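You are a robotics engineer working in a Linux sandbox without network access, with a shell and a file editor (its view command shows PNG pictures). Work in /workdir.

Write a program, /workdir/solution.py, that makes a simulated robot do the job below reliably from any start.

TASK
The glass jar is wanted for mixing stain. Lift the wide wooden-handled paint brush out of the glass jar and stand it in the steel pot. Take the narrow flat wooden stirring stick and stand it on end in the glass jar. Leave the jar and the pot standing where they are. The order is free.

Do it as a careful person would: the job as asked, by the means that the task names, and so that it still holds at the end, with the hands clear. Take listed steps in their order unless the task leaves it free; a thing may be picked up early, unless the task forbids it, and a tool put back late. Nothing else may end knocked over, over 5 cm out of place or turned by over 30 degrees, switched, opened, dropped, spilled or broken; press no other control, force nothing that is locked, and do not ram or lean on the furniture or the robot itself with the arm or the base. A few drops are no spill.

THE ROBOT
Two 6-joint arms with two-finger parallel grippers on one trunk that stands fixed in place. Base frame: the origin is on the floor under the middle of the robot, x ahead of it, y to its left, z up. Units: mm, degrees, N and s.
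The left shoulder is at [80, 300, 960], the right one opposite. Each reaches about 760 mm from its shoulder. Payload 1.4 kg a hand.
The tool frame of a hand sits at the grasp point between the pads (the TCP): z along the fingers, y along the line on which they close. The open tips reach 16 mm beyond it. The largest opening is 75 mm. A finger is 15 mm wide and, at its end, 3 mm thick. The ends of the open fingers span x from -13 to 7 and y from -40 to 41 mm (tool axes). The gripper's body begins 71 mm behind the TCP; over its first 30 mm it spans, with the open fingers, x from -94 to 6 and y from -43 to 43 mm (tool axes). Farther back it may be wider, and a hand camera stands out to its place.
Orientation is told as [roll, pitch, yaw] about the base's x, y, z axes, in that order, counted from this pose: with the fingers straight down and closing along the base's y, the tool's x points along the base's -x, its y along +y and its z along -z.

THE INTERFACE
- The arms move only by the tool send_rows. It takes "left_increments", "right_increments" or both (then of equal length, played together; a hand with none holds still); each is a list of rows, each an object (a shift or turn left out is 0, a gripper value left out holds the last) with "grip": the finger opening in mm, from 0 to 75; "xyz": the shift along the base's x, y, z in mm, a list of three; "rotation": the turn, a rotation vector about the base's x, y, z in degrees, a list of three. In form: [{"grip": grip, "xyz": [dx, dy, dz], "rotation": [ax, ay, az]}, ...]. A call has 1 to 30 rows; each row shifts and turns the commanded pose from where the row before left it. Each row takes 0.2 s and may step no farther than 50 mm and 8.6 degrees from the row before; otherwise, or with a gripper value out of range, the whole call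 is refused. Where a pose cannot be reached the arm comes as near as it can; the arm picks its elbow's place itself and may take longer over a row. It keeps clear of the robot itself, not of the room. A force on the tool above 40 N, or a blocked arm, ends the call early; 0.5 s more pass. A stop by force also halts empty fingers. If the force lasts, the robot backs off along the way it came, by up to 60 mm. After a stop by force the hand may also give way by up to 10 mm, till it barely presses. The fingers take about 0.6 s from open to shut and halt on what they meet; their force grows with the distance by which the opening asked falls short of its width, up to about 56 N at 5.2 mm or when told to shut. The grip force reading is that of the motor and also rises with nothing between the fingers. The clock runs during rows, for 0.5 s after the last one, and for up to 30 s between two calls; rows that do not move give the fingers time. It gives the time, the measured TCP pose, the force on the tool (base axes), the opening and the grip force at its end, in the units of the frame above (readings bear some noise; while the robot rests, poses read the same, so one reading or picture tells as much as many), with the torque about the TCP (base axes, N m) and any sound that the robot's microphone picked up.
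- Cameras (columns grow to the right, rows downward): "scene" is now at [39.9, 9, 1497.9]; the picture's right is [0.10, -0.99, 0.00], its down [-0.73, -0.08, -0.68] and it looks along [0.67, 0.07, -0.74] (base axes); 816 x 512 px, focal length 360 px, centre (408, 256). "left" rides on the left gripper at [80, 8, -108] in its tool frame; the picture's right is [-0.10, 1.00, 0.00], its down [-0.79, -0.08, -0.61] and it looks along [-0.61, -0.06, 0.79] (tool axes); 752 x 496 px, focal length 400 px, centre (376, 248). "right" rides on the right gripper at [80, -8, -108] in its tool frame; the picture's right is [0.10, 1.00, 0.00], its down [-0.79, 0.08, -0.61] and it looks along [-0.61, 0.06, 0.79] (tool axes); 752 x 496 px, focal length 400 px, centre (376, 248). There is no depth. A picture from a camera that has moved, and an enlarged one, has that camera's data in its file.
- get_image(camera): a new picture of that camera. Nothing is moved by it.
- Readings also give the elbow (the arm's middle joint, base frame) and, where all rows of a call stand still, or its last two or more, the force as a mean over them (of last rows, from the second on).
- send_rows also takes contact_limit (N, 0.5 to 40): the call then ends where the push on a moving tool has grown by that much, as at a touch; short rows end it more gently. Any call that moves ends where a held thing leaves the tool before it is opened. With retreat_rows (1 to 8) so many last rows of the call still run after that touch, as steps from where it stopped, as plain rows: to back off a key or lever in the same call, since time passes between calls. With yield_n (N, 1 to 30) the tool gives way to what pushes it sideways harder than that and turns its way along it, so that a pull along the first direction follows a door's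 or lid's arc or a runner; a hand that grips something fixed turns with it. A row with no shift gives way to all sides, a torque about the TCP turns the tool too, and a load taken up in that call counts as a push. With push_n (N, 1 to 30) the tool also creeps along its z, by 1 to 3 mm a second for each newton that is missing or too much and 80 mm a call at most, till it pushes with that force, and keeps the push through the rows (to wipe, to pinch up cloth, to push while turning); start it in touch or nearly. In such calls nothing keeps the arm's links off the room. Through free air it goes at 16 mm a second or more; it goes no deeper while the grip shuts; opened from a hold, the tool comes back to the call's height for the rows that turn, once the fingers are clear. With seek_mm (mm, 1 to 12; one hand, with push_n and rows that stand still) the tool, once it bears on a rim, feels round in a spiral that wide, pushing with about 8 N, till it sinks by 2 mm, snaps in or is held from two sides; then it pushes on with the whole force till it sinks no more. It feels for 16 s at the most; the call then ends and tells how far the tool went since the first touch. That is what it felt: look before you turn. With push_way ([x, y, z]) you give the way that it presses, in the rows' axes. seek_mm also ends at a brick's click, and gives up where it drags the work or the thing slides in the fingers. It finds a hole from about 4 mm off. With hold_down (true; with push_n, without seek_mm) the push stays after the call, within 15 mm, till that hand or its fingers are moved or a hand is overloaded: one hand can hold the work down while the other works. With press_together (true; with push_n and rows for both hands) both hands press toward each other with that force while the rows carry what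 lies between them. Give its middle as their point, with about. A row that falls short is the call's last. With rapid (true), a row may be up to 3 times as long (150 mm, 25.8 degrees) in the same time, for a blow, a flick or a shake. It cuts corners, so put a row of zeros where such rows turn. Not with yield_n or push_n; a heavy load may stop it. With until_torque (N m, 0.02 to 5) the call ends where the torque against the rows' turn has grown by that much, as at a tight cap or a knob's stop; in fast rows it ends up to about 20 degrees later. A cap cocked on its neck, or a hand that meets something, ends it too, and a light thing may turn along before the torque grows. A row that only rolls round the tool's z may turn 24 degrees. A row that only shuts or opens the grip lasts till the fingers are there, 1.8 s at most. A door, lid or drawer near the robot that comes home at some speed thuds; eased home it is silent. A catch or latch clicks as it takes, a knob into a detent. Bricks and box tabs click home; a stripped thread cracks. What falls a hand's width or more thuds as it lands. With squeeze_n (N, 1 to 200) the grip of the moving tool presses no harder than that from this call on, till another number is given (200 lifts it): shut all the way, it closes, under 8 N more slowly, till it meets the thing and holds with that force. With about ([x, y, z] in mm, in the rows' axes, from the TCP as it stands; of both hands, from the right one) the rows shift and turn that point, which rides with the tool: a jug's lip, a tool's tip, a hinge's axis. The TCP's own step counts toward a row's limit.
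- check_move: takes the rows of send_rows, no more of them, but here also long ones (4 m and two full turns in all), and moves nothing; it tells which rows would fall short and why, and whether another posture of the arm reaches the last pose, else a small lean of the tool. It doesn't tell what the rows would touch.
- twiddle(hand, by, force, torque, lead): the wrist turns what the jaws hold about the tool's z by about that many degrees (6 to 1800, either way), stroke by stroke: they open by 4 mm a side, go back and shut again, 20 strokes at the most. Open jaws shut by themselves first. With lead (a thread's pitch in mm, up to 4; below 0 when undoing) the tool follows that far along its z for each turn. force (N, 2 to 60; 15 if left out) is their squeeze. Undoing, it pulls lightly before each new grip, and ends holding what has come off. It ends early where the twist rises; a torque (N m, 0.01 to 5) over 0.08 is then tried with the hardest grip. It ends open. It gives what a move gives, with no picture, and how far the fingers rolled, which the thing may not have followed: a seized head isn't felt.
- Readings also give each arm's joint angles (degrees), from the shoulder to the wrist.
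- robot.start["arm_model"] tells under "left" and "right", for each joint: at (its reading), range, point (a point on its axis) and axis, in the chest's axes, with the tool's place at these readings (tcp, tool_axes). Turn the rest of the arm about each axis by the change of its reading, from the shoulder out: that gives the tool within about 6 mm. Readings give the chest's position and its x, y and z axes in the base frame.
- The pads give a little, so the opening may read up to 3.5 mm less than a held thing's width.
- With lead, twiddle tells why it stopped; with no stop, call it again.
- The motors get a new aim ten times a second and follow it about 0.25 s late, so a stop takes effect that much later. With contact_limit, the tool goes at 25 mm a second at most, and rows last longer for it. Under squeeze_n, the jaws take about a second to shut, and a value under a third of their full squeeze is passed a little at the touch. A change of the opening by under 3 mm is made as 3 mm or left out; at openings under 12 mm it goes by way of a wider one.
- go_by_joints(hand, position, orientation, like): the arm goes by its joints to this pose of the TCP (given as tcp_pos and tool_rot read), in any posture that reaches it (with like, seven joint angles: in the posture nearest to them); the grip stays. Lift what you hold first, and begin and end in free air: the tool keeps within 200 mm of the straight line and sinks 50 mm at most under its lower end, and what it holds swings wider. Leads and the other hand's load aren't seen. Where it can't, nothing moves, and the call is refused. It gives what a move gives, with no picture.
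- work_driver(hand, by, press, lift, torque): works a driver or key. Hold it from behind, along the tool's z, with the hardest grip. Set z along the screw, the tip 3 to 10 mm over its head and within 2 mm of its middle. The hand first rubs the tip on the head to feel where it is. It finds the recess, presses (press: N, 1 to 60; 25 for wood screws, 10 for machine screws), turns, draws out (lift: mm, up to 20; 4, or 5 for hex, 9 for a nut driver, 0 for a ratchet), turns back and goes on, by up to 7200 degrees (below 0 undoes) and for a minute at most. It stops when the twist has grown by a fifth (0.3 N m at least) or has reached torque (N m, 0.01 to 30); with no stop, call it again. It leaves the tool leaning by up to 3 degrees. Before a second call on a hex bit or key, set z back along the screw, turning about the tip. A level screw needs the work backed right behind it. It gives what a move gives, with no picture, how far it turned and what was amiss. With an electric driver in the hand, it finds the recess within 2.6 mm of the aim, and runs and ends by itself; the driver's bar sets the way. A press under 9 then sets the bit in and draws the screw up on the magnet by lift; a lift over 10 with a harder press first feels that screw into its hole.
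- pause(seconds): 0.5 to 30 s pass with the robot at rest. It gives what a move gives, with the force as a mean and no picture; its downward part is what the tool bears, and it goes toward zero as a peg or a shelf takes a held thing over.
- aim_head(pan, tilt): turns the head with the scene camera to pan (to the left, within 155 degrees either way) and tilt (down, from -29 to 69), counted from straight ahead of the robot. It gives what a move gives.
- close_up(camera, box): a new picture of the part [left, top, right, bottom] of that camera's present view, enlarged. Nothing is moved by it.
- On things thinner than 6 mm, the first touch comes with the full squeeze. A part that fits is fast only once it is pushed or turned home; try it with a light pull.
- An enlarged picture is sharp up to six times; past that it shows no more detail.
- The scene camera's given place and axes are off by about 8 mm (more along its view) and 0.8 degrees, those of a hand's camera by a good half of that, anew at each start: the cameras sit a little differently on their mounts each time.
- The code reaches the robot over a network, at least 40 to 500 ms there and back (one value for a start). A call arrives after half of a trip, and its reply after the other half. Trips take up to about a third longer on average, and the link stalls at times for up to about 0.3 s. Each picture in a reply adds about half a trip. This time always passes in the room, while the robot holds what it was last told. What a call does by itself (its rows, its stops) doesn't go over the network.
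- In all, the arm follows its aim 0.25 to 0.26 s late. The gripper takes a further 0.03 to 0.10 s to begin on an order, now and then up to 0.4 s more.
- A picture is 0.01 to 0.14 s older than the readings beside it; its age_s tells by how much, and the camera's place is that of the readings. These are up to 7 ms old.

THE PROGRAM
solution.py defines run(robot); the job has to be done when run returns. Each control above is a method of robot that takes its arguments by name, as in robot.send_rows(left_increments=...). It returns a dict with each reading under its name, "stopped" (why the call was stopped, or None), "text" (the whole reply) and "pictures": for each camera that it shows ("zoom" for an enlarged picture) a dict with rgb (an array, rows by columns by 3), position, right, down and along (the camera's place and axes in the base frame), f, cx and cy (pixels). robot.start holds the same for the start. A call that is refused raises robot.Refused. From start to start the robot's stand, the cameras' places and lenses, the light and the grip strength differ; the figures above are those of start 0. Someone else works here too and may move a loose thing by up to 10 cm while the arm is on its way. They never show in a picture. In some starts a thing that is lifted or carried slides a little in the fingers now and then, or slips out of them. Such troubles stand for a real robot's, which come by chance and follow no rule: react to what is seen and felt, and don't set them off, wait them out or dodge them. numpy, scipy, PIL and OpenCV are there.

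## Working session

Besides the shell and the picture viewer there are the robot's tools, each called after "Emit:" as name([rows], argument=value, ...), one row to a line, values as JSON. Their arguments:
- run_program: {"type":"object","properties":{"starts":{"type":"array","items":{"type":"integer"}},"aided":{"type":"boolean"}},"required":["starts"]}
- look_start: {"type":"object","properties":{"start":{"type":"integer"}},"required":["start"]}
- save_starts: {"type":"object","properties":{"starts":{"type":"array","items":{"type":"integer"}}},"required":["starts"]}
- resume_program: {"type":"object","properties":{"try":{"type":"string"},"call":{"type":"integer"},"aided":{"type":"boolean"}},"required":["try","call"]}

Start 0 reads:
t: 0.0
left_tcp_pos: [399.1, 300.0, 884.8]
left_tool_rot: [0.4, -0.5, -0.5]
left_ft_force: [0.4, 0.2, -0.1]
left_torque: [0.05, -0.01, 0.02]
left_gripper_width: 75.0
left_grip_force: 0.0
left_joint angles: [0.2, 26.7, 0.0, 93.2, 59.6, 90.4, -0.3]
left_elbow: [198.9, 299.0, 1196.2]
right_tcp_pos: [398.0, -296.4, 884.5]
right_tool_rot: [0.3, -0.3, 0.7]
right_ft_force: [-0.3, 0.3, 1.2]
right_torque: [0.0, 0.01, -0.03]
right_gripper_width: 75.0
right_grip_force: 0.0
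right_joint angles: [0.4, 26.7, 0.0, 93.3, 59.6, 89.7, -0.3]
right_elbow: [198.8, -299.0, 1196.0]
chest position: [0.0, -0.1, 959.9]
chest axes: [[1.0, 0.0, 0.0], [0.0, 1.0, 0.0], [0.0, 0.0, 1.0]]
head pan, tilt: [6.0, 47.5]
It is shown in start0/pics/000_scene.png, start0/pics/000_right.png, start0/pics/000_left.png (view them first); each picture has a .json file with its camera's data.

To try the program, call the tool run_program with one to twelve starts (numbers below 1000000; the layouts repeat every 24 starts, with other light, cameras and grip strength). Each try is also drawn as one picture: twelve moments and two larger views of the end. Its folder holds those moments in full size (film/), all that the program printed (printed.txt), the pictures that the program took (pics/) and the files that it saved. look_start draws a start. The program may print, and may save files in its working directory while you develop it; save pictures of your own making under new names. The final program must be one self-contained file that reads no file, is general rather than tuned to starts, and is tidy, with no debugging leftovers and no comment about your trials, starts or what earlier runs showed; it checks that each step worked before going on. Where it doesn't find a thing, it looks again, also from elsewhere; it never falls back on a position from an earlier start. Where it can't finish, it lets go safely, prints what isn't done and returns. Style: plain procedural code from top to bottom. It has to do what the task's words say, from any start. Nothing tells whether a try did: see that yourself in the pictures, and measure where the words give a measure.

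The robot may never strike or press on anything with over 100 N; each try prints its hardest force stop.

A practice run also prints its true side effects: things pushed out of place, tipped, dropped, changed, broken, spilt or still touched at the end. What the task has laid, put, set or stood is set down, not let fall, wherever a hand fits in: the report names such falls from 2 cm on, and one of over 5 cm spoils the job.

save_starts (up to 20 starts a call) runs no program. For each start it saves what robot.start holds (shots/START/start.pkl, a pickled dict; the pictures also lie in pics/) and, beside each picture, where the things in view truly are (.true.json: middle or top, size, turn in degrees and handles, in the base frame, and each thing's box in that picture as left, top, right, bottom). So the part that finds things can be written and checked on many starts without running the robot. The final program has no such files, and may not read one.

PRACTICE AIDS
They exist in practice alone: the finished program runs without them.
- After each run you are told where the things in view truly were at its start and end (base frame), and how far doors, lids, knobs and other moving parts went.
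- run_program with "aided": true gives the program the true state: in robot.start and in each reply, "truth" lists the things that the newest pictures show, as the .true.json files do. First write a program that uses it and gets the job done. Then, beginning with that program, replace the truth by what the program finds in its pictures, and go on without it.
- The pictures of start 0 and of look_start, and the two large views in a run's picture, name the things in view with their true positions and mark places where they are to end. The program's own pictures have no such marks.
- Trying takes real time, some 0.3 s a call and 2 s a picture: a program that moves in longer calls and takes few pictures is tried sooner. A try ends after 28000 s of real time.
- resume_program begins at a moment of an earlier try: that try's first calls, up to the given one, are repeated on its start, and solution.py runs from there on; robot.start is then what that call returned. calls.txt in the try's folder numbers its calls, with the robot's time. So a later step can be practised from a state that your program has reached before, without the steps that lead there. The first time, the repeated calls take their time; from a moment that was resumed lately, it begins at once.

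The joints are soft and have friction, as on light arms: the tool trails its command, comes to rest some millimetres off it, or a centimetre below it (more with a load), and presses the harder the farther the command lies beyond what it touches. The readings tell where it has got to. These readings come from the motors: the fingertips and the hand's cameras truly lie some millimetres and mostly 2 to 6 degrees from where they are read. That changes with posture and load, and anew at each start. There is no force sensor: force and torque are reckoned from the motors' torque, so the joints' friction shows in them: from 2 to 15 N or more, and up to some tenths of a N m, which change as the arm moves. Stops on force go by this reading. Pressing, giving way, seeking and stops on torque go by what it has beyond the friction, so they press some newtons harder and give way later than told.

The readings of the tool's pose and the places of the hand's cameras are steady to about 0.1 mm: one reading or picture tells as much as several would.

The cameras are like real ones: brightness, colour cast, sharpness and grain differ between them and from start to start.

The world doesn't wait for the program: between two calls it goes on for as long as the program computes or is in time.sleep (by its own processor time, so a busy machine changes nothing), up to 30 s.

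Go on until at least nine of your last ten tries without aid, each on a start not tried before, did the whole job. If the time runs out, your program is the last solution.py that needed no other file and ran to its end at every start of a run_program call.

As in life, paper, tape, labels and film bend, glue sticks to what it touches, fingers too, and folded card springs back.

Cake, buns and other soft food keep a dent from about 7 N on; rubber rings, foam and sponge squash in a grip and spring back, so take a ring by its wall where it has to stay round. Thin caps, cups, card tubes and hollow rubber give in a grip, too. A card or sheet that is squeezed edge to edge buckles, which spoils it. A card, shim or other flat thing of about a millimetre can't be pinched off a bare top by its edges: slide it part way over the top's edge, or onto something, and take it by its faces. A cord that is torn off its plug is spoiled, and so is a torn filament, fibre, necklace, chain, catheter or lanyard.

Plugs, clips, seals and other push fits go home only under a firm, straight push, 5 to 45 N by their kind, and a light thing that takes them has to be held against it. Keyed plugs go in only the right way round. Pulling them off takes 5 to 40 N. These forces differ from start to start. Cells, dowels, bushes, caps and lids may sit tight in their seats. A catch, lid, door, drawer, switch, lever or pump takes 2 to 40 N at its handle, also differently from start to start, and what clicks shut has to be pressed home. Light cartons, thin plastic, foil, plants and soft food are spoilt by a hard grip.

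```bash
cd /workdir; ls -laR . | head -50; cat start0/pics/*.json; nproc; python3 -V; pip list 2>/dev/null | head -50
```

```text
.:
total 16
drwxr-xr-x  4 agent agent 4096 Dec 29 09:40 .
drwxr-xr-x 22 root  root  4096 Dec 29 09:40 ..
drwxr-xr-x  2 agent agent 4096 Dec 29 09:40 pics
drwxr-xr-x  3 agent agent 4096 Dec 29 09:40 start0

./pics:
total 8
drwxr-xr-x 2 agent agent 4096 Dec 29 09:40 .
drwxr-xr-x 4 agent agent 4096 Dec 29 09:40 ..

./start0:
total 12
drwxr-xr-x 3 agent agent 4096 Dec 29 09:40 .
drwxr-xr-x 4 agent agent 4096 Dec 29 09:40 ..
drwxr-xr-x 2 agent agent 4096 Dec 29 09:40 pics

./start0/pics:
total 1668
drwxr-xr-x 2 agent agent   4096 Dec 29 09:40 .
drwxr-xr-x 3 agent agent   4096 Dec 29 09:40 ..
-rw-r--r-- 1 agent agent    195 Jan  1  1970 000_left.json
-rw-r--r-- 1 agent agent 531740 Jan  1  1970 000_left.png
-rw-r--r-- 1 agent agent    194 Jan  1  1970 000_right.json
-rw-r--r-- 1 agent agent 442807 Jan  1  1970 000_right.png
-rw-r--r-- 1 agent agent    191 Jan  1  1970 000_scene.json
-rw-r--r-- 1 agent agent 707906 Jan  1  1970 000_scene.png
{"position": [318.1, 308.2, 992.1], "right": [0.1067, 0.9942, 0.0082], "down": [0.7805, -0.0888, 0.6188], "along": [0.616, -0.0596, -0.7855], "f": 400.4, "cx": 376.0, "cy": 248.0, "age_s": 0.021}{"position": [317.4, -306.7, 991.6], "right": [-0.1092, 0.994, 0.0062], "down": [0.7827, 0.0822, 0.617], "along": [0.6129, 0.0723, -0.7869], "f": 400.4, "cx": 376.0, "cy": 248.0, "age_s": 0.026}{"position": [39.9, 9.0, 1497.9], "right": [0.1043, -0.9946, 0.0], "down": [-0.733, -0.0768, -0.6759], "along": [0.6722, 0.0705, -0.737], "f": 359.8, "cx": 408.0, "cy": 256.0, "age_s": 0.038}2
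Python 3.13.15
```

View /workdir/start0/pics/000_scene.png

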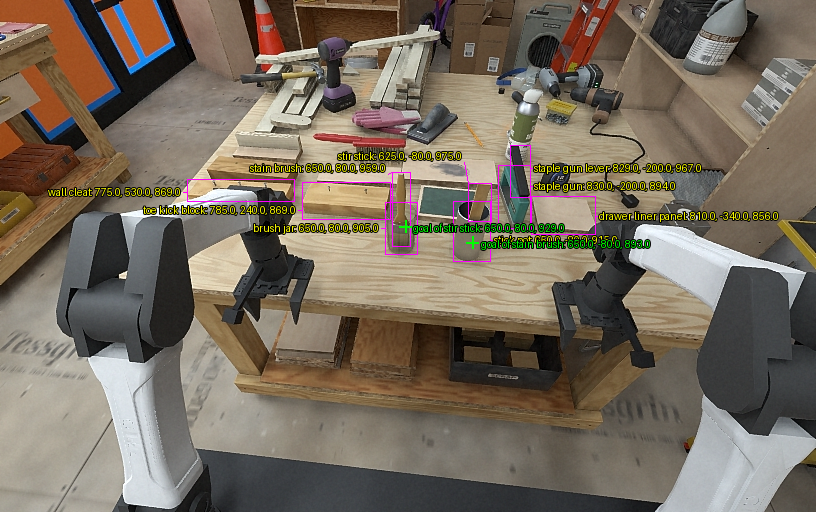

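View /workdir/start0/pics/000_right.png

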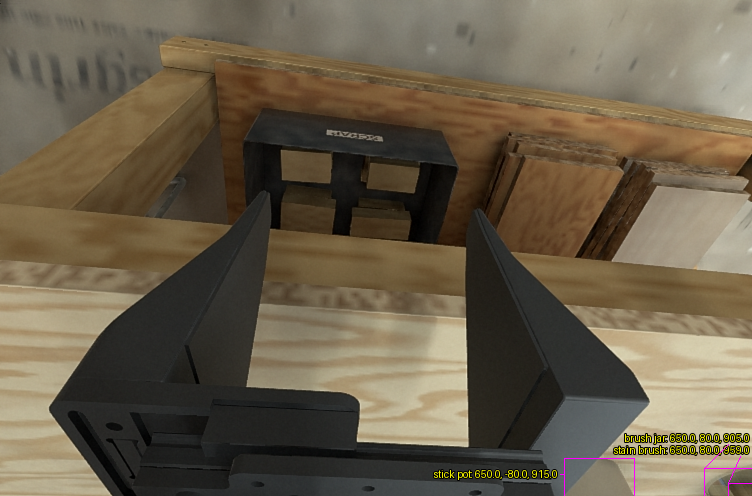

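View /workdir/start0/pics/000_left.png

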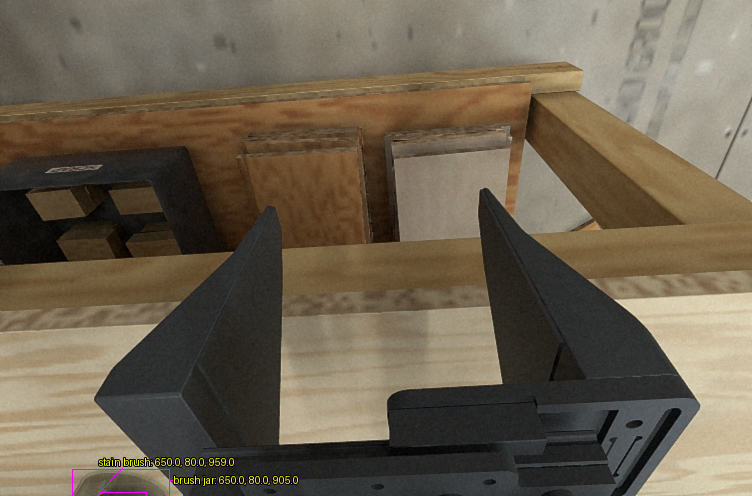

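Emit:
save_starts(starts=[0,1,2,3,4,5,6,7,8,9,10,11])

```text
shots/0: start.pkl, pics/000_scene.true.json, pics/000_right.true.json, pics/000_left.true.json
shots/1: start.pkl, pics/000_scene.true.json, pics/000_right.true.json, pics/000_left.true.json
shots/2: start.pkl, pics/000_scene.true.json, pics/000_right.true.json, pics/000_left.true.json
shots/3: start.pkl, pics/000_scene.true.json, pics/000_right.true.json, pics/000_left.true.json
shots/4: start.pkl, pics/000_scene.true.json, pics/000_right.true.json, pics/000_left.true.json
shots/5: start.pkl, pics/000_scene.true.json, pics/000_right.true.json, pics/000_left.true.json
shots/6: start.pkl, pics/000_scene.true.json, pics/000_right.true.json, pics/000_left.true.json
shots/7: start.pkl, pics/000_scene.true.json, pics/000_right.true.json, pics/000_left.true.json
shots/8: start.pkl, pics/000_scene.true.json, pics/000_right.true.json, pics/000_left.true.json
shots/9: start.pkl, pics/000_scene.true.json, pics/000_right.true.json, pics/000_left.true.json
shots/10: start.pkl, pics/000_scene.true.json, pics/000_right.true.json, pics/000_left.true.json
shots/11: start.pkl, pics/000_scene.true.json, pics/000_right.true.json, pics/000_left.true.json
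```

Emit:
look_start(start=1)

```text
t: 0.0
left_tcp_pos: [397.3, 300.6, 885.6]
left_tool_rot: [0.7, -0.1, -0.5]
left_ft_force: [-0.6, 0.3, 0.6]
left_torque: [0.01, -0.05, -0.02]
left_gripper_width: 74.9
left_grip_force: 0.1
left_joint angles: [0.3, 26.7, 0.0, 93.2, 60.1, 90.7, -0.2]
left_elbow: [199.1, 298.9, 1196.0]
right_tcp_pos: [398.8, -302.8, 884.3]
right_tool_rot: [-0.4, -0.5, 0.1]
right_ft_force: [0.0, 0.3, 0.1]
right_torque: [0.0, -0.01, 0.0]
right_gripper_width: 74.9
right_grip_force: 0.1
right_joint angles: [-0.3, 26.7, 0.0, 93.3, 59.5, 90.3, -0.4]
right_elbow: [199.2, -301.2, 1196.0]
chest position: [-0.1, -0.1, 960.0]
chest axes: [[1.0, 0.0, 0.0], [0.0, 1.0, 0.0], [0.0, 0.0, 1.0]]
head pan, tilt: [5.2, 40.9]
pictures: runs/002_start1/pics/000_scene.png, runs/002_start1/pics/000_right.png, runs/002_start1/pics/000_left.png
```

```bash
cd /workdir; cat shots/0/pics/000_scene.true.json; echo; python3 -c "
import pickle
s=pickle.load(open('shots/0/start.pkl','rb'))
for k,v in s.items():
    if k=='pictures':
        for c,p in v.items(): print(c,{a:(b.shape if a=='rgb' else b) for a,b in p.items()})
    else: print(k,':',v)
"; python3 -c "
import numpy,scipy,cv2,PIL;print(numpy.__version__,scipy.__version__,cv2.__version__,PIL.__version__)"; python3 -c "import matplotlib"; python3 -c "import torch";python3 -c "import sklearn"; which gcc g++ cc; free -g
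```

```text
{"time_s": 0.0, "things": [{"name": "stain brush", "centre": [650.0, 80.0, 959.0], "size": [40.0, 16.0, 210.0], "yaw": -90.0, "tilt": 0, "foot_top_z": [854.0, 1064.0], "box": [392, 172, 410, 246]}, {"name": "stick pot", "centre": [650.0, -80.0, 915.0], "size": [70.0, 67.0, 130.0], "yaw": -90.0, "tilt": 0, "foot_top_z": [850.0, 980.0], "box": [453, 201, 490, 261]}, {"name": "stir stick", "centre": [625.0, -80.0, 975.0], "size": [24.0, 4.0, 250.0], "yaw": -90.0, "tilt": 15, "foot_top_z": [854.0, 1096.0], "box": [468, 183, 491, 221]}, {"name": "brush jar", "centre": [650.0, 80.0, 905.0], "size": [72.0, 68.0, 110.0], "yaw": -90.0, "tilt": 0, "foot_top_z": [850.0, 960.0], "box": [385, 202, 417, 254]}, {"name": "toe kick block", "centre": [785.0, 240.0, 869.0], "size": [220.0, 89.0, 38.0], "yaw": -90.0, "tilt": 0, "foot_top_z": [850.0, 888.0], "box": [302, 182, 390, 219]}, {"name": "drawer liner panel", "centre": [810.0, -340.0, 856.0], "size": [150.0, 130.0, 12.0], "yaw": -90.0, "tilt": 0, "foot_top_z": [850.0, 862.0], "box": [531, 196, 595, 234]}, {"name": "staple gun", "centre": [830.0, -200.0, 894.0], "size": [28.0, 170.0, 88.0], "yaw": -82.0, "tilt": 0, "foot_top_z": [850.0, 938.0], "box": [498, 165, 530, 228]}, {"name": "wall cleat", "centre": [775.0, 530.0, 869.0], "size": [260.0, 70.0, 38.0], "yaw": -88.0, "tilt": 0, "foot_top_z": [850.0, 888.0], "box": [187, 179, 294, 201]}, {"name": "staple gun lever", "centre": [829.0, -200.0, 967.0], "handles": [[884.0, -192.0, 988.0]], "moves": "turns", "axis": [-0.14, 0.99, 0.0], "pivot": [763.0, -209.0, 943.0], "now": -0.0, "shut_open": [0.0, 19.0], "box": [510, 145, 530, 197]}]}
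stopped : None
text : t: 0.0
left_tcp_pos: [399.1, 300.0, 884.8]
left_tool_rot: [0.4, -0.5, -0.5]
left_ft_force: [0.4, 0.2, -0.1]
left_torque: [0.05, -0.01, 0.02]
left_gripper_width: 75.0
left_grip_force: 0.0
left_joint angles: [0.2, 26.7, 0.0, 93.2, 59.6, 90.4, -0.3]
left_elbow: [198.9, 299.0, 1196.2]
right_tcp_pos: [398.0, -296.4, 884.5]
right_tool_rot: [0.3, -0.3, 0.7]
right_ft_force: [-0.3, 0.3, 1.2]
right_torque: [0.0, 0.01, -0.03]
right_gripper_width: 75.0
right_grip_force: 0.0
right_joint angles: [0.4, 26.7, 0.0, 93.3, 59.6, 89.7, -0.3]
right_elbow: [198.8, -299.0, 1196.0]
chest position: [0.0, -0.1, 959.9]
chest axes: [[1.0, 0.0, 0.0], [0.0, 1.0, 0.0], [0.0, 0.0, 1.0]]
head pan, tilt: [6.0, 47.5]
t : 0.0
left_tcp_pos : [399.1, 300.0, 884.8]
left_tool_rot : [0.4, -0.5, -0.5]
left_ft_force : [0.4, 0.2, -0.1]
left_torque : [0.05, -0.01, 0.02]
left_gripper_width : 75.0
left_grip_force : 0.0
left_joint angles : [0.2, 26.7, 0.0, 93.2, 59.6, 90.4, -0.3]
left_elbow : [198.9, 299.0, 1196.2]
right_tcp_pos : [398.0, -296.4, 884.5]
right_tool_rot : [0.3, -0.3, 0.7]
right_ft_force : [-0.3, 0.3, 1.2]
right_torque : [0.0, 0.01, -0.03]
right_gripper_width : 75.0
right_grip_force : 0.0
right_joint angles : [0.4, 26.7, 0.0, 93.3, 59.6, 89.7, -0.3]
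right_elbow : [198.8, -299.0, 1196.0]
chest position : [0.0, -0.1, 959.9]
chest axes : [[1.0, 0.0, 0.0], [0.0, 1.0, 0.0], [0.0, 0.0, 1.0]]
head pan, tilt : [6.0, 47.5]
scene {'position': array([  39.9,    9. , 1497.9]), 'right': array([ 0.1043, -0.9946,  0.    ]), 'down': array([-0.733 , -0.0768, -0.6759]), 'along': array([ 0.6722,  0.0705, -0.737 ]), 'f': 359.8, 'cx': 408.0, 'cy': 256.0, 'age_s': 0.038, 'rgb': (512, 816, 3)}
right {'position': array([ 317.4, -306.7,  991.6]), 'right': array([-0.1092,  0.994 ,  0.0062]), 'down': array([0.7827, 0.0822, 0.617 ]), 'along': array([ 0.6129,  0.0723, -0.7869]), 'f': 400.4, 'cx': 376.0, 'cy': 248.0, 'age_s': 0.026, 'rgb': (496, 752, 3)}
left {'position': array([318.1, 308.2, 992.1]), 'right': array([0.1067, 0.9942, 0.0082]), 'down': array([ 0.7805, -0.0888,  0.6188]), 'along': array([ 0.616 , -0.0596, -0.7855]), 'f': 400.4, 'cx': 376.0, 'cy': 248.0, 'age_s': 0.021, 'rgb': (496, 752, 3)}
arm_model : {'left': {'at': [0.24, 26.7, 0.0, 93.21, 59.57, 90.38, -0.26], 'range': [[-148.0, 173.0], [-88.0, 118.0], [0.0, 0.0], [2.0, 175.0], [-88.0, 88.0], [2.0, 178.0], [-118.0, 118.0]], 'point': [[60.0, 300.0, -40.9], [80.0, 299.9, 0.0], [80.0, 299.9, 0.0], [198.6, 299.4, 235.9], [440.9, 298.4, 165.7], [481.1, 298.2, 92.1], [441.9, 298.6, 56.4]], 'axis': [[0.0, 0.0, -1.0], [0.0043, 1.0, 0.0], [0.0, 0.0, 0.0], [0.0043, 1.0, 0.0], [0.0043, 1.0, 0.0], [1.0, -0.0043, 0.0091], [-0.0091, -0.0066, 0.9999]], 'slides': [False, False, False, False, False, False, False], 'tcp': [399.1, 299.9, -75.0], 'tool_axes': [[-0.9999, 0.0088, -0.009], [0.0087, 0.9999, 0.0066], [0.0091, 0.0066, -0.9999]]}, 'right': {'at': [0.45, 26.73, 0.0, 93.33, 59.64, 89.65, -0.25], 'range': [[-148.0, 173.0], [-88.0, 118.0], [0.0, 0.0], [2.0, 175.0], [-88.0, 88.0], [2.0, 178.0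], [-118.0, 118.0]], 'point': [[60.0, -300.0, -40.9], [80.0, -299.8, 0.0], [80.0, -299.8, 0.0], [198.7, -298.9, 235.8], [440.8, -297.0, 165.0], [480.7, -296.7, 91.2], [441.4, -296.8, 55.7]], 'axis': [[0.0, 0.0, 1.0], [-0.0078, 1.0, 0.0], [0.0, 0.0, 0.0], [-0.0078, 1.0, 0.0], [-0.0078, 1.0, 0.0], [-1.0, -0.0078, -0.0052], [0.0051, 0.0061, -1.0]], 'slides': [False, False, False, False, False, False, False], 'tcp': [398.1, -296.5, -75.5], 'tool_axes': [[-0.9999, -0.0122, -0.0052], [-0.0123, 0.9999, 0.0061], [0.0051, 0.0061, -1.0]]}}
2.3.5 1.16.1 4.12.0 12.3.0
               total        used        free      shared  buff/cache   available
Mem:               3           0           3           0           0           3
Swap:              0           0           0Traceback (most recent call last):
  File "<string>", line 1, in <module>
    import matplotlib
ModuleNotFoundError: No module named 'matplotlib'
Traceback (most recent call last):
  File "<string>", line 1, in <module>
    import torch
ModuleNotFoundError: No module named 'torch'
Traceback (most recent call last):
  File "<string>", line 1, in <module>
    import sklearn
ModuleNotFoundError: No module named 'sklearn'
which: no gcc in (/usr/local/sbin:/usr/local/bin:/usr/sbin:/usr/bin:/sbin:/bin)
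which: no g++ in (/usr/local/sbin:/usr/local/bin:/usr/sbin:/usr/bin:/sbin:/bin)
which: no cc in (/usr/local/sbin:/usr/local/bin:/usr/sbin:/usr/bin:/sbin:/bin)
```

View /workdir/runs/002_start1/pics/000_scene.png

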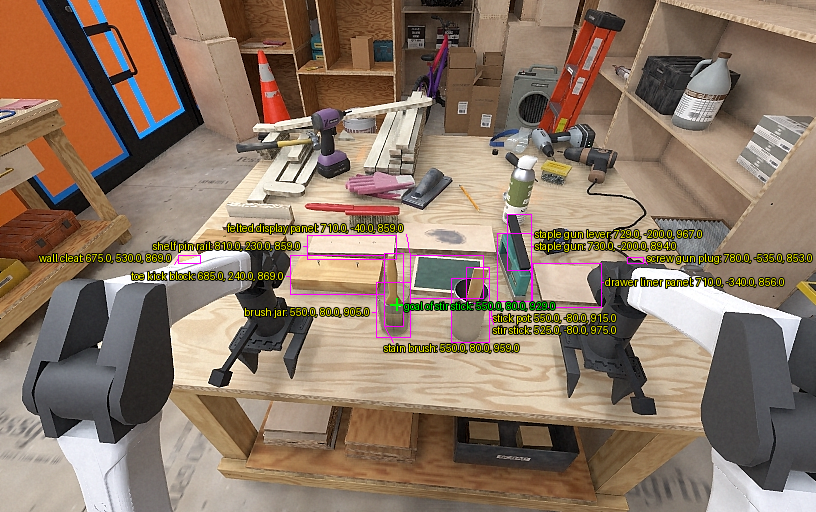

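Emit:
save_starts(starts=[12,13,14,15,16,17,18,19,20,21,22,23])

```text
shots/12: start.pkl, pics/000_scene.true.json, pics/000_right.true.json, pics/000_left.true.json
shots/13: start.pkl, pics/000_scene.true.json, pics/000_right.true.json, pics/000_left.true.json
shots/14: start.pkl, pics/000_scene.true.json, pics/000_right.true.json, pics/000_left.true.json
shots/15: start.pkl, pics/000_scene.true.json, pics/000_right.true.json, pics/000_left.true.json
shots/16: start.pkl, pics/000_scene.true.json, pics/000_right.true.json, pics/000_left.true.json
shots/17: start.pkl, pics/000_scene.true.json, pics/000_right.true.json, pics/000_left.true.json
shots/18: start.pkl, pics/000_scene.true.json, pics/000_right.true.json, pics/000_left.true.json
shots/19: start.pkl, pics/000_scene.true.json, pics/000_right.true.json, pics/000_left.true.json
shots/20: start.pkl, pics/000_scene.true.json, pics/000_right.true.json, pics/000_left.true.json
shots/21: start.pkl, pics/000_scene.true.json, pics/000_right.true.json, pics/000_left.true.json
shots/22: start.pkl, pics/000_scene.true.json, pics/000_right.true.json, pics/000_left.true.json
shots/23: start.pkl, pics/000_scene.true.json, pics/000_right.true.json, pics/000_left.true.json
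```

```bash
cd /workdir; cat > tab.py <<'E'
import json,pickle,sys
for s in range(24):
    t=json.load(open(f'shots/{s}/pics/000_scene.true.json'))['things']
    st=pickle.load(open(f'shots/{s}/start.pkl','rb'))
    print(s,st['head pan, tilt'],st['pictures']['scene']['position'],st['pictures']['scene']['f'],st['pictures']['left']['f'],st['left_tcp_pos'],st['right_tcp_pos'],st['chest position'])
    for x in t:
        if x['name'] in('stain brush','stick pot','stir stick','brush jar'): print('    ',x['name'],x['centre'],x['size'],x['yaw'],x['tilt'],x['foot_top_z'])
E
python3 tab.py
python3 -c "
from PIL import Image
for k in range(2):
  M=Image.new('RGB',(544*3,341*4))
  for i in range(12):
    M.paste(Image.open(f'shots/{k*12+i}/pics/000_scene.png').resize((544,341)),(i%3*544,i//3*341))
  M.save(f'm{k}.png')
"
```

```text
0 [6.0, 47.5] [  39.9    9.  1497.9] 359.8 400.4 [399.1, 300.0, 884.8] [398.0, -296.4, 884.5] [0.0, -0.1, 959.9]
     stain brush [650.0, 80.0, 959.0] [40.0, 16.0, 210.0] -90.0 0 [854.0, 1064.0]
     stick pot [650.0, -80.0, 915.0] [70.0, 67.0, 130.0] -90.0 0 [850.0, 980.0]
     stir stick [625.0, -80.0, 975.0] [24.0, 4.0, 250.0] -90.0 15 [854.0, 1096.0]
     brush jar [650.0, 80.0, 905.0] [72.0, 68.0, 110.0] -90.0 0 [850.0, 960.0]
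1 [5.2, 40.9] [  45.9    8.3 1508.2] 354.4 400.4 [397.3, 300.6, 885.6] [398.8, -302.8, 884.3] [-0.1, -0.1, 960.0]
     stain brush [550.0, 80.0, 959.0] [40.0, 16.0, 210.0] -90.0 0 [854.0, 1064.0]
     stick pot [550.0, -80.0, 915.0] [70.0, 67.0, 130.0] -90.0 0 [850.0, 980.0]
     stir stick [525.0, -80.0, 975.0] [24.0, 4.0, 250.0] -90.0 15 [854.0, 1096.0]
     brush jar [550.0, 80.0, 905.0] [72.0, 68.0, 110.0] -90.0 0 [850.0, 960.0]
2 [8.1, 47.8] [  39.1   12.2 1497.4] 342.3 400.4 [396.3, 299.3, 887.1] [395.0, -297.6, 885.4] [0.0, -0.2, 960.1]
     stain brush [600.0, 130.0, 959.0] [40.0, 16.0, 210.0] -90.0 0 [854.0, 1064.0]
     stick pot [600.0, -30.0, 915.0] [70.0, 67.0, 130.0] -90.0 0 [850.0, 980.0]
     stir stick [575.0, -30.0, 975.0] [24.0, 4.0, 250.0] -90.0 15 [854.0, 1096.0]
     brush jar [600.0, 130.0, 905.0] [72.0, 68.0, 110.0] -90.0 0 [850.0, 960.0]
3 [1.9, 43.1] [  44.4    3.1 1504.6] 413.8 400.4 [398.1, 299.9, 886.6] [398.1, -297.8, 885.8] [0.1, -0.1, 960.1]
     stain brush [600.0, 80.0, 959.0] [40.0, 16.0, 210.0] -90.0 0 [854.0, 1064.0]
     stick pot [600.0, -80.0, 915.0] [70.0, 67.0, 130.0] -90.0 0 [850.0, 980.0]
     stir stick [575.0, -80.0, 975.0] [24.0, 4.0, 250.0] -90.0 15 [854.0, 1096.0]
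     brush jar [600.0, 80.0, 905.0] [72.0, 68.0, 110.0] -90.0 0 [850.0, 960.0]
4 [-20.8, 52.0] [  30.2  -29.  1491.1] 309.2 400.4 [397.9, 297.3, 886.6] [394.1, -300.3, 885.5] [0.0, 0.0, 959.9]
     stain brush [650.0, 80.0, 959.0] [40.0, 16.0, 210.0] -90.0 0 [854.0, 1064.0]
     stick pot [650.0, -80.0, 915.0] [70.0, 67.0, 130.0] -90.0 0 [850.0, 980.0]
     stir stick [625.0, -80.0, 975.0] [24.0, 4.0, 250.0] -90.0 15 [854.0, 1096.0]
     brush jar [650.0, 80.0, 905.0] [72.0, 68.0, 110.0] -90.0 0 [850.0, 960.0]
5 [19.0, 42.9] [  39.7   29.6 1505. ] 338.6 400.4 [397.7, 297.2, 885.5] [397.2, -303.2, 884.5] [-0.0, -0.1, 960.3]
     stain brush [550.0, 80.0, 959.0] [40.0, 16.0, 210.0] -90.0 0 [854.0, 1064.0]
     stick pot [550.0, -80.0, 915.0] [70.0, 67.0, 130.0] -90.0 0 [850.0, 980.0]
     stir stick [525.0, -80.0, 975.0] [24.0, 4.0, 250.0] -90.0 15 [854.0, 1096.0]
     brush jar [550.0, 80.0, 905.0] [72.0, 68.0, 110.0] -90.0 0 [850.0, 960.0]
6 [2.4, 38.6] [  48.1    3.9 1511.9] 390.5 400.4 [398.1, 302.7, 886.7] [397.3, -298.1, 885.6] [-0.2, 0.1, 960.0]
     stain brush [600.0, 130.0, 959.0] [40.0, 16.0, 210.0] -90.0 0 [854.0, 1064.0]
     stick pot [600.0, -30.0, 915.0] [70.0, 67.0, 130.0] -90.0 0 [850.0, 980.0]
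     stir stick [575.0, -30.0, 975.0] [24.0, 4.0, 250.0] -90.0 15 [854.0, 1096.0]
     brush jar [600.0, 130.0, 905.0] [72.0, 68.0, 110.0] -90.0 0 [850.0, 960.0]
7 [8.1, 37.1] [  48.3   13.4 1514.4] 361.8 400.4 [398.2, 299.9, 885.3] [397.2, -300.6, 884.3] [-0.1, 0.1, 960.0]
     stain brush [600.0, 80.0, 959.0] [40.0, 16.0, 210.0] -90.0 0 [854.0, 1064.0]
     stick pot [600.0, -80.0, 915.0] [70.0, 67.0, 130.0] -90.0 0 [850.0, 980.0]
     stir stick [575.0, -80.0, 975.0] [24.0, 4.0, 250.0] -90.0 15 [854.0, 1096.0]
     brush jar [600.0, 80.0, 905.0] [72.0, 68.0, 110.0] -90.0 0 [850.0, 960.0]
8 [11.3, 46.9] [  39.2   17.  1498.8] 409.6 400.4 [396.9, 300.9, 885.5] [397.9, -302.6, 884.3] [0.1, 0.1, 960.0]
     stain brush [650.0, 80.0, 959.0] [40.0, 16.0, 210.0] -90.0 0 [854.0, 1064.0]
     stick pot [650.0, -80.0, 915.0] [70.0, 67.0, 130.0] -90.0 0 [850.0, 980.0]
     stir stick [625.0, -80.0, 975.0] [24.0, 4.0, 250.0] -90.0 15 [854.0, 1096.0]
     brush jar [650.0, 80.0, 905.0] [72.0, 68.0, 110.0] -90.0 0 [850.0, 960.0]
9 [17.2, 47.1] [  36.8   25.6 1498.5] 331.5 400.4 [397.9, 299.5, 885.4] [397.4, -302.6, 884.4] [-0.1, -0.1, 960.0]
     stain brush [550.0, 80.0, 959.0] [40.0, 16.0, 210.0] -90.0 0 [854.0, 1064.0]
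     stick pot [550.0, -80.0, 915.0] [70.0, 67.0, 130.0] -90.0 0 [850.0, 980.0]
     stir stick [525.0, -80.0, 975.0] [24.0, 4.0, 250.0] -90.0 15 [854.0, 1096.0]
     brush jar [550.0, 80.0, 905.0] [72.0, 68.0, 110.0] -90.0 0 [850.0, 960.0]
10 [-9.4, 52.7] [  33.7  -13.2 1490.2] 311.5 400.4 [394.1, 300.1, 890.8] [398.2, -299.2, 884.3] [-0.1, -0.0, 959.9]
     stain brush [600.0, 130.0, 959.0] [40.0, 16.0, 210.0] -90.0 0 [854.0, 1064.0]
     stick pot [600.0, -30.0, 915.0] [70.0, 67.0, 130.0] -90.0 0 [850.0, 980.0]
     stir stick [575.0, -30.0, 975.0] [24.0, 4.0, 250.0] -90.0 15 [854.0, 1096.0]
     brush jar [600.0, 130.0, 905.0] [72.0, 68.0, 110.0] -90.0 0 [850.0, 960.0]
11 [-12.8, 51.1] [  34.5  -18.3 1492.5] 421.4 400.4 [397.0, 301.0, 884.5] [393.7, -300.8, 884.1] [0.0, 0.1, 959.9]
     stain brush [600.0, 80.0, 959.0] [40.0, 16.0, 210.0] -90.0 0 [854.0, 1064.0]
     stick pot [600.0, -80.0, 915.0] [70.0, 67.0, 130.0] -90.0 0 [850.0, 980.0]
     stir stick [575.0, -80.0, 975.0] [24.0, 4.0, 250.0] -90.0 15 [854.0, 1096.0]
     brush jar [600.0, 80.0, 905.0] [72.0, 68.0, 110.0] -90.0 0 [850.0, 960.0]
12 [-2.6, 41.5] [  45.7   -4.1 1507.1] 406.3 400.4 [395.5, 300.2, 895.4] [397.6, -300.4, 884.3] [-0.2, -0.2, 960.1]
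     stain brush [650.0, 80.0, 959.0] [40.0, 16.0, 210.0] -90.0 0 [854.0, 1064.0]
     stick pot [650.0, -80.0, 915.0] [70.0, 67.0, 130.0] -90.0 0 [850.0, 980.0]
     stir stick [625.0, -80.0, 975.0] [24.0, 4.0, 250.0] -90.0 15 [854.0, 1096.0]
     brush jar [650.0, 80.0, 905.0] [72.0, 68.0, 110.0] -90.0 0 [850.0, 960.0]
13 [-5.9, 44.2] [  42.9   -9.2 1502.9] 309.2 400.4 [398.5, 300.5, 886.6] [397.6, -300.0, 885.5] [-0.1, -0.1, 960.1]
     stain brush [550.0, 80.0, 959.0] [40.0, 16.0, 210.0] -90.0 0 [854.0, 1064.0]
     stick pot [550.0, -80.0, 915.0] [70.0, 67.0, 130.0] -90.0 0 [850.0, 980.0]
     stir stick [525.0, -80.0, 975.0] [24.0, 4.0, 250.0] -90.0 15 [854.0, 1096.0]
     brush jar [550.0, 80.0, 905.0] [72.0, 68.0, 110.0] -90.0 0 [850.0, 960.0]
14 [-6.2, 35.6] [  49.7  -10.4 1516.8] 393.7 400.4 [396.7, 303.4, 886.0] [398.2, -300.8, 884.5] [-0.1, 0.1, 960.0]
     stain brush [600.0, 130.0, 959.0] [40.0, 16.0, 210.0] -90.0 0 [854.0, 1064.0]
     stick pot [600.0, -30.0, 915.0] [70.0, 67.0, 130.0] -90.0 0 [850.0, 980.0]
     stir stick [575.0, -30.0, 975.0] [24.0, 4.0, 250.0] -90.0 15 [854.0, 1096.0]
     brush jar [600.0, 130.0, 905.0] [72.0, 68.0, 110.0] -90.0 0 [850.0, 960.0]
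15 [-9.1, 33.3] [  50.4  -15.4 1520.6] 310.1 400.4 [398.3, 302.6, 886.4] [399.3, -300.7, 884.2] [0.1, -0.0, 960.0]
     stain brush [600.0, 80.0, 959.0] [40.0, 16.0, 210.0] -90.0 0 [854.0, 1064.0]
     stick pot [600.0, -80.0, 915.0] [70.0, 67.0, 130.0] -90.0 0 [850.0, 980.0]
     stir stick [575.0, -80.0, 975.0] [24.0, 4.0, 250.0] -90.0 15 [854.0, 1096.0]
     brush jar [600.0, 80.0, 905.0] [72.0, 68.0, 110.0] -90.0 0 [850.0, 960.0]
16 [14.6, 34.8] [  47.6   24.4 1518.2] 387.9 400.4 [394.0, 296.4, 890.9] [397.5, -300.5, 884.6] [0.1, 0.3, 960.0]
     stain brush [650.0, 80.0, 959.0] [40.0, 16.0, 210.0] -90.0 0 [854.0, 1064.0]
     stick pot [650.0, -80.0, 915.0] [70.0, 67.0, 130.0] -90.0 0 [850.0, 980.0]
     stir stick [625.0, -80.0, 975.0] [24.0, 4.0, 250.0] -90.0 15 [854.0, 1096.0]
     brush jar [650.0, 80.0, 905.0] [72.0, 68.0, 110.0] -90.0 0 [850.0, 960.0]
17 [-14.5, 38.1] [  45.5  -23.6 1512.7] 314.8 400.4 [397.6, 299.7, 889.5] [397.0, -302.9, 886.9] [-0.0, -0.1, 960.0]
     stain brush [550.0, 80.0, 959.0] [40.0, 16.0, 210.0] -90.0 0 [854.0, 1064.0]
     stick pot [550.0, -80.0, 915.0] [70.0, 67.0, 130.0] -90.0 0 [850.0, 980.0]
     stir stick [525.0, -80.0, 975.0] [24.0, 4.0, 250.0] -90.0 15 [854.0, 1096.0]
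     brush jar [550.0, 80.0, 905.0] [72.0, 68.0, 110.0] -90.0 0 [850.0, 960.0]
18 [-6.2, 44.4] [  42.8   -9.6 1502.6] 307.7 400.4 [394.9, 298.4, 889.6] [397.8, -302.8, 884.2] [-0.1, 0.1, 959.9]
     stain brush [600.0, 130.0, 959.0] [40.0, 16.0, 210.0] -90.0 0 [854.0, 1064.0]
     stick pot [600.0, -30.0, 915.0] [70.0, 67.0, 130.0] -90.0 0 [850.0, 980.0]
     stir stick [575.0, -30.0, 975.0] [24.0, 4.0, 250.0] -90.0 15 [854.0, 1096.0]
     brush jar [600.0, 130.0, 905.0] [72.0, 68.0, 110.0] -90.0 0 [850.0, 960.0]
19 [-4.5, 43.4] [  43.9   -7.1 1504.1] 409.3 400.4 [397.2, 302.8, 885.9] [397.3, -303.0, 884.2] [-0.1, 0.1, 960.0]
     stain brush [600.0, 80.0, 959.0] [40.0, 16.0, 210.0] -90.0 0 [854.0, 1064.0]
     stick pot [600.0, -80.0, 915.0] [70.0, 67.0, 130.0] -90.0 0 [850.0, 980.0]
     stir stick [575.0, -80.0, 975.0] [24.0, 4.0, 250.0] -90.0 15 [854.0, 1096.0]
     brush jar [600.0, 80.0, 905.0] [72.0, 68.0, 110.0] -90.0 0 [850.0, 960.0]
20 [-9.9, 49.8] [  36.7  -14.5 1494.4] 372.1 400.4 [398.9, 299.7, 886.1] [399.5, -300.0, 884.7] [-0.0, 0.1, 959.9]
     stain brush [650.0, 80.0, 959.0] [40.0, 16.0, 210.0] -90.0 0 [854.0, 1064.0]
     stick pot [650.0, -80.0, 915.0] [70.0, 67.0, 130.0] -90.0 0 [850.0, 980.0]
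     stir stick [625.0, -80.0, 975.0] [24.0, 4.0, 250.0] -90.0 15 [854.0, 1096.0]
     brush jar [650.0, 80.0, 905.0] [72.0, 68.0, 110.0] -90.0 0 [850.0, 960.0]
21 [-2.6, 53.0] [  34.4   -3.6 1489.9] 374.9 400.4 [396.2, 302.7, 884.6] [398.1, -301.5, 883.3] [0.2, -0.1, 960.1]
     stain brush [550.0, 80.0, 959.0] [40.0, 16.0, 210.0] -90.0 0 [854.0, 1064.0]
     stick pot [550.0, -80.0, 915.0] [70.0, 67.0, 130.0] -90.0 0 [850.0, 980.0]
     stir stick [525.0, -80.0, 975.0] [24.0, 4.0, 250.0] -90.0 15 [854.0, 1096.0]
     brush jar [550.0, 80.0, 905.0] [72.0, 68.0, 110.0] -90.0 0 [850.0, 960.0]
22 [-3.6, 52.2] [  35.2   -5.2 1490.9] 379.4 400.4 [398.5, 299.9, 885.5] [397.9, -300.6, 884.1] [0.1, -0.1, 959.9]
     stain brush [600.0, 130.0, 959.0] [40.0, 16.0, 210.0] -90.0 0 [854.0, 1064.0]
     stick pot [600.0, -30.0, 915.0] [70.0, 67.0, 130.0] -90.0 0 [850.0, 980.0]
     stir stick [575.0, -30.0, 975.0] [24.0, 4.0, 250.0] -90.0 15 [854.0, 1096.0]
     brush jar [600.0, 130.0, 905.0] [72.0, 68.0, 110.0] -90.0 0 [850.0, 960.0]
23 [16.6, 54.5] [  29.5   22.6 1487.7] 340.7 400.4 [399.9, 299.5, 885.4] [397.6, -302.8, 884.2] [-0.0, -0.0, 959.9]
     stain brush [600.0, 80.0, 959.0] [40.0, 16.0, 210.0] -90.0 0 [854.0, 1064.0]
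     stick pot [600.0, -80.0, 915.0] [70.0, 67.0, 130.0] -90.0 0 [850.0, 980.0]
     stir stick [575.0, -80.0, 975.0] [24.0, 4.0, 250.0] -90.0 15 [854.0, 1096.0]
     brush jar [600.0, 80.0, 905.0] [72.0, 68.0, 110.0] -90.0 0 [850.0, 960.0]
```

View /workdir/m0.png

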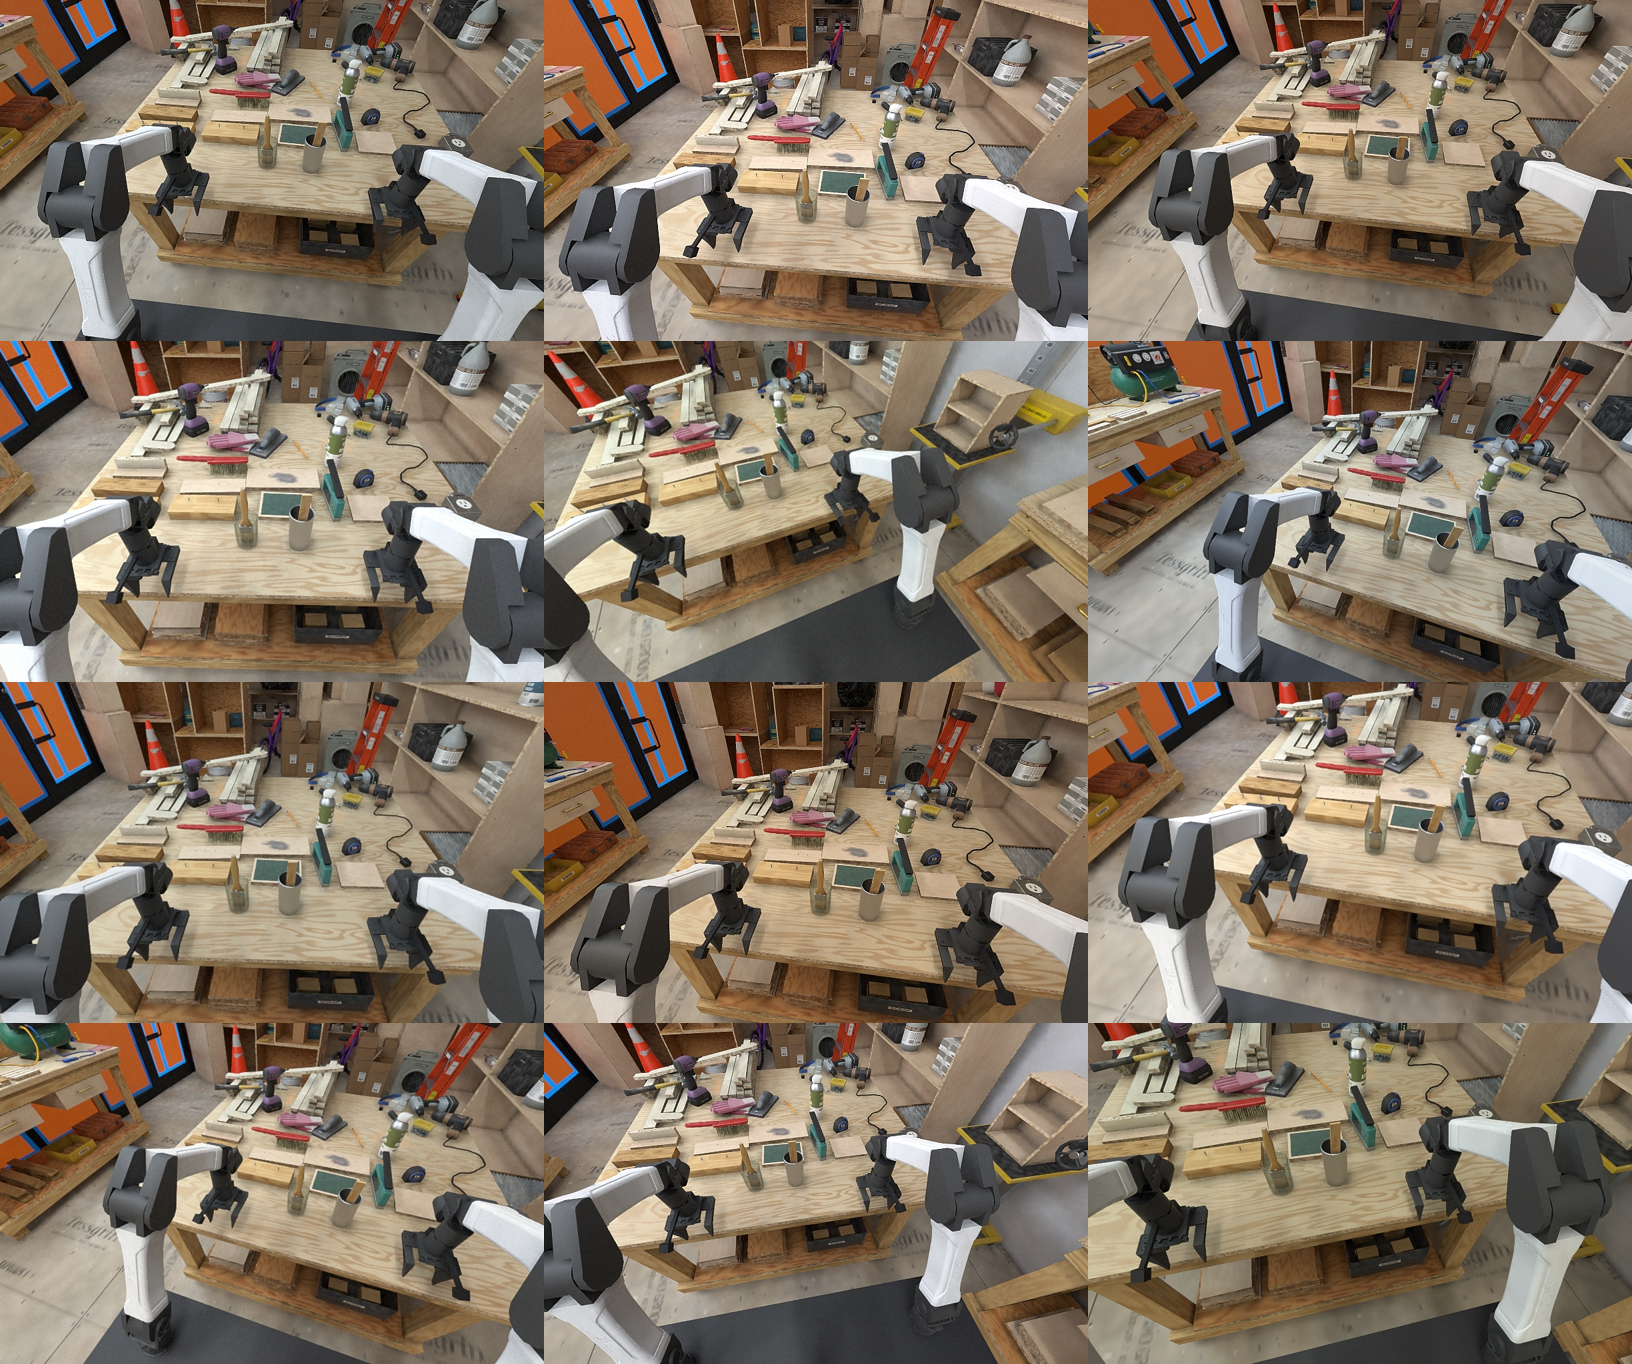

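```bash
cd /workdir; cat > solution.py <<'E'
import numpy as np, time
from scipy.spatial.transform import Rotation as Rot
R0=np.diag([-1.,1,-1])
def toolR(rpy): return Rot.from_euler('xyz',rpy,degrees=True).as_matrix()@R0
def proj(p,X):
    d=np.array(X)-p['position']; z=d@p['along']
    return np.array([p['cx']+p['f']*(d@p['right'])/z,p['cy']+p['f']*(d@p['down'])/z])
def run(robot):
    print([a for a in dir(robot) if not a.startswith('_')])
    T={t['name']:t for t in robot.start['truth']}
    r=robot.aim_head(pan=0,tilt=43)
    print(r['text'],list(r['pictures']))
    r=robot.get_image(camera='scene'); print(r['text'], list(r.keys()))
    p=r['pictures']['scene']
    c=(np.array(T['brush jar']['centre'])+T['stick pot']['centre'])/2+[0,0,50]
    u=proj(p,c)
    r=robot.close_up(camera='scene',box=[int(u[0]-90),int(u[1]-56),int(u[0]+90),int(u[1]+56)])
    print(r['text'],{k:(v.shape if k=='rgb' else v) for k,v in r['pictures']['zoom'].items()})
    r=robot.close_up(camera='scene',box=[int(u[0]-60),int(u[1]-60),int(u[0]+60),int(u[1]+60)])
    print(r['text'],{k:(v.shape if k=='rgb' else v) for k,v in r['pictures']['zoom'].items()})
    rows=[{'xyz':[0,0,20],'rotation':[0,0,0]}]*8
    r=robot.send_rows(left_increments=rows,right_increments=rows)
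    print(r['text'],list(r['pictures']))
    rows=[{'xyz':[4,-5,0],'rotation':[0,-5,0]}]*12
    rows2=[{'xyz':[4,5,0],'rotation':[0,-5,0]}]*12
    print(robot.check_move(left_increments=rows,right_increments=rows2))
    r=robot.send_rows(left_increments=rows,right_increments=rows2)
    print(r['text'],list(r['pictures']))
    rows=[{'xyz':[0,-5,-5],'rotation':[0,0,-5]}]*6
    rows2=[{'xyz':[0,5,-5],'rotation':[0,0,5]}]*6
    r=robot.send_rows(left_increments=rows,right_increments=rows2)
    print(r['text'],list(r['pictures']))
    for c in ('left','right','scene'): robot.get_image(camera=c)
E
```

```text
(no output)
```

Emit:
run_program(starts=[0], aided=true)

```text
start 0: the program ran to its end; ended at 9 s after 11 calls; force stops 0; side effects: none; picture: runs/004_start0/film.png
truly, at the start (base frame, mm): stain brush middle [650.0, 80.0, 959.0], turned -90.0 degrees; stick pot middle [650.0, -80.0, 915.0], turned -90.0 degrees; stir stick middle [625.0, -80.0, 975.0], turned -90.0 degrees; brush jar middle [650.0, 80.0, 905.0], turned -90.0 degrees; toe kick block middle [785.0, 240.0, 869.0], turned -90.0 degrees; drawer liner panel middle [810.0, -340.0, 856.0], turned -90.0 degrees; staple gun middle [830.0, -200.0, 894.0], turned -82.0 degrees; wall cleat middle [775.0, 530.0, 869.0], turned -88.0 degrees; staple gun lever middle [829.0, -200.0, 967.0], turned to -0.0 degrees (shut 0.0, open 19.0)
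truly, at the end (base frame, mm): stain brush middle [650.0, 80.0, 959.0], turned -90.0 degrees; stick pot middle [650.0, -80.0, 915.0], turned -90.0 degrees; stir stick middle [625.0, -80.0, 975.0], turned -90.0 degrees; brush jar middle [650.0, 80.0, 905.0], turned -90.0 degrees; toe kick block middle [785.0, 240.0, 869.0], turned -90.0 degrees; nail middle [795.0, 190.0, 898.0], slid to 0.0 (shut 0.0, open 14.0); nail middle [795.0, 290.0, 898.0], slid to 0.0 (shut 0.0, open 14.0); staple gun middle [830.0, -200.0, 894.0], turned -82.0 degrees; staple gun lever middle [829.0, -200.0, 967.0], turned to -0.0 degrees (shut 0.0, open 19.0); drawer liner panel middle [810.0, -340.0, 856.0], turned -90.0 degrees; felted display panel middle [810.0, -40.0, 859.0], turned -92.0 degrees
truly, parts that move: staple gun lever turns from 0 (shut) to 19 (open) degrees: -0 at the start, -0 to -0 on the way, -0 at the end; nail slides from 0 (shut) to 14 (open) mm: 0 at the start, 0 to 0 on the way, 0 at the end
ot_top_z': [850.0, 960.0]}, {'name': 'toe kick block', 'centre': [785.0, 240.0, 869.0], 'size': [220.0, 89.0, 38.0], 'yaw': -90.0, 'tilt': 0, 'foot_top_z': [850.0, 888.0]}, {'name': 'nail', 'centre': [795.0, 190.0, 898.0], 'moves': 'slides', 'axis': [0.0, 0.0, -1.0], 'now': 0.0, 'shut_open': [0.0, 14.0]}, {'name': 'drawer liner panel', 'centre': [810.0, -340.0, 856.0], 'size': [150.0, 130.0, 12.0], 'yaw': -90.0, 'tilt': 0, 'foot_top_z': [850.0, 862.0]}, {'name': 'staple gun lever', 'centre': [829.0, -200.0, 967.0], 'handles': [[884.0, -192.0, 988.0]], 'moves': 'turns', 'axis': [-0.14, 0.99, 0.0], 'pivot': [763.0, -209.0, 943.0], 'now': -0.0, 'shut_open': [0.0, 19.0]}, {'name': 'staple gun', 'centre': [830.0, -200.0, 894.0], 'size': [28.0, 170.0, 88.0], 'yaw': -82.0, 'tilt':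 0, 'foot_top_z': [850.0, 938.0]}], 'pictures': {}}
t: 6.6
left_tcp_pos: [446.2, 240.0, 1008.5]
left_tool_rot: [0.7, -60.2, -0.7]
left_ft_force: [3.7, 0.4, 3.2]
left_torque: [-0.01, 0.15, -0.07]
left_gripper_width: 75.0
left_grip_force: 0.1
left_joint angles: [12.9, -13.2, 0.0, 128.4, 5.2, 101.2, 6.1]
left_elbow: [21.0, 308.9, 1217.2]
right_tcp_pos: [447.0, -235.8, 1009.6]
right_tool_rot: [-0.9, -59.7, 1.6]
right_ft_force: [4.5, 0.0, 2.7]
right_torque: [0.0, 0.15, 0.02]
right_gripper_width: 75.0
right_grip_force: 0.0
right_joint angles: [13.4, -12.7, 0.0, 127.5, 6.1, 101.1, 6.0]
right_elbow: [23.0, -309.0, 1218.0]
left joints allow a turn about the tool's z of: [120.0, -110.0]
right joints allow a turn about the tool's z of: [110.0, -120.0]
chest position: [0.0, -0.1, 959.9]
chest axes: [[1.0, 0.0, 0.0], [0.0, 1.0, 0.0], [0.0, 0.0, 1.0]]
head pan, tilt: [-0.1, 43.0] []
t: 8.3
left_tcp_pos: [444.7, 210.2, 981.2]
left_tool_rot: [1.1, -60.7, -30.4]
left_ft_force: [-5.2, -0.4, -1.3]
left_torque: [0.0, -0.01, 0.13]
left_gripper_width: 75.0
left_grip_force: 0.1
left_joint angles: [6.1, -9.6, 0.0, 132.0, -1.1, 70.0, -12.4]
left_elbow: [35.8, 303.1, 1220.0]
right_tcp_pos: [444.5, -205.5, 981.8]
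right_tool_rot: [-0.5, -60.6, 30.7]
right_ft_force: [-1.0, 0.2, 0.5]
right_torque: [0.01, 0.11, -0.05]
right_gripper_width: 75.0
right_grip_force: 0.0
right_joint angles: [6.8, -9.4, 0.0, 131.7, -0.8, 69.8, -12.2]
right_elbow: [36.9, -303.2, 1219.9]
left joints allow a turn about the tool's z of: [100.0, -130.0]
right joints allow a turn about the tool's z of: [130.0, -100.0]
chest position: [0.0, -0.1, 959.9]
chest axes: [[1.0, 0.0, 0.0], [0.0, 1.0, 0.0], [0.0, 0.0, 1.0]]
head pan, tilt: [-0.1, 43.0] []
```

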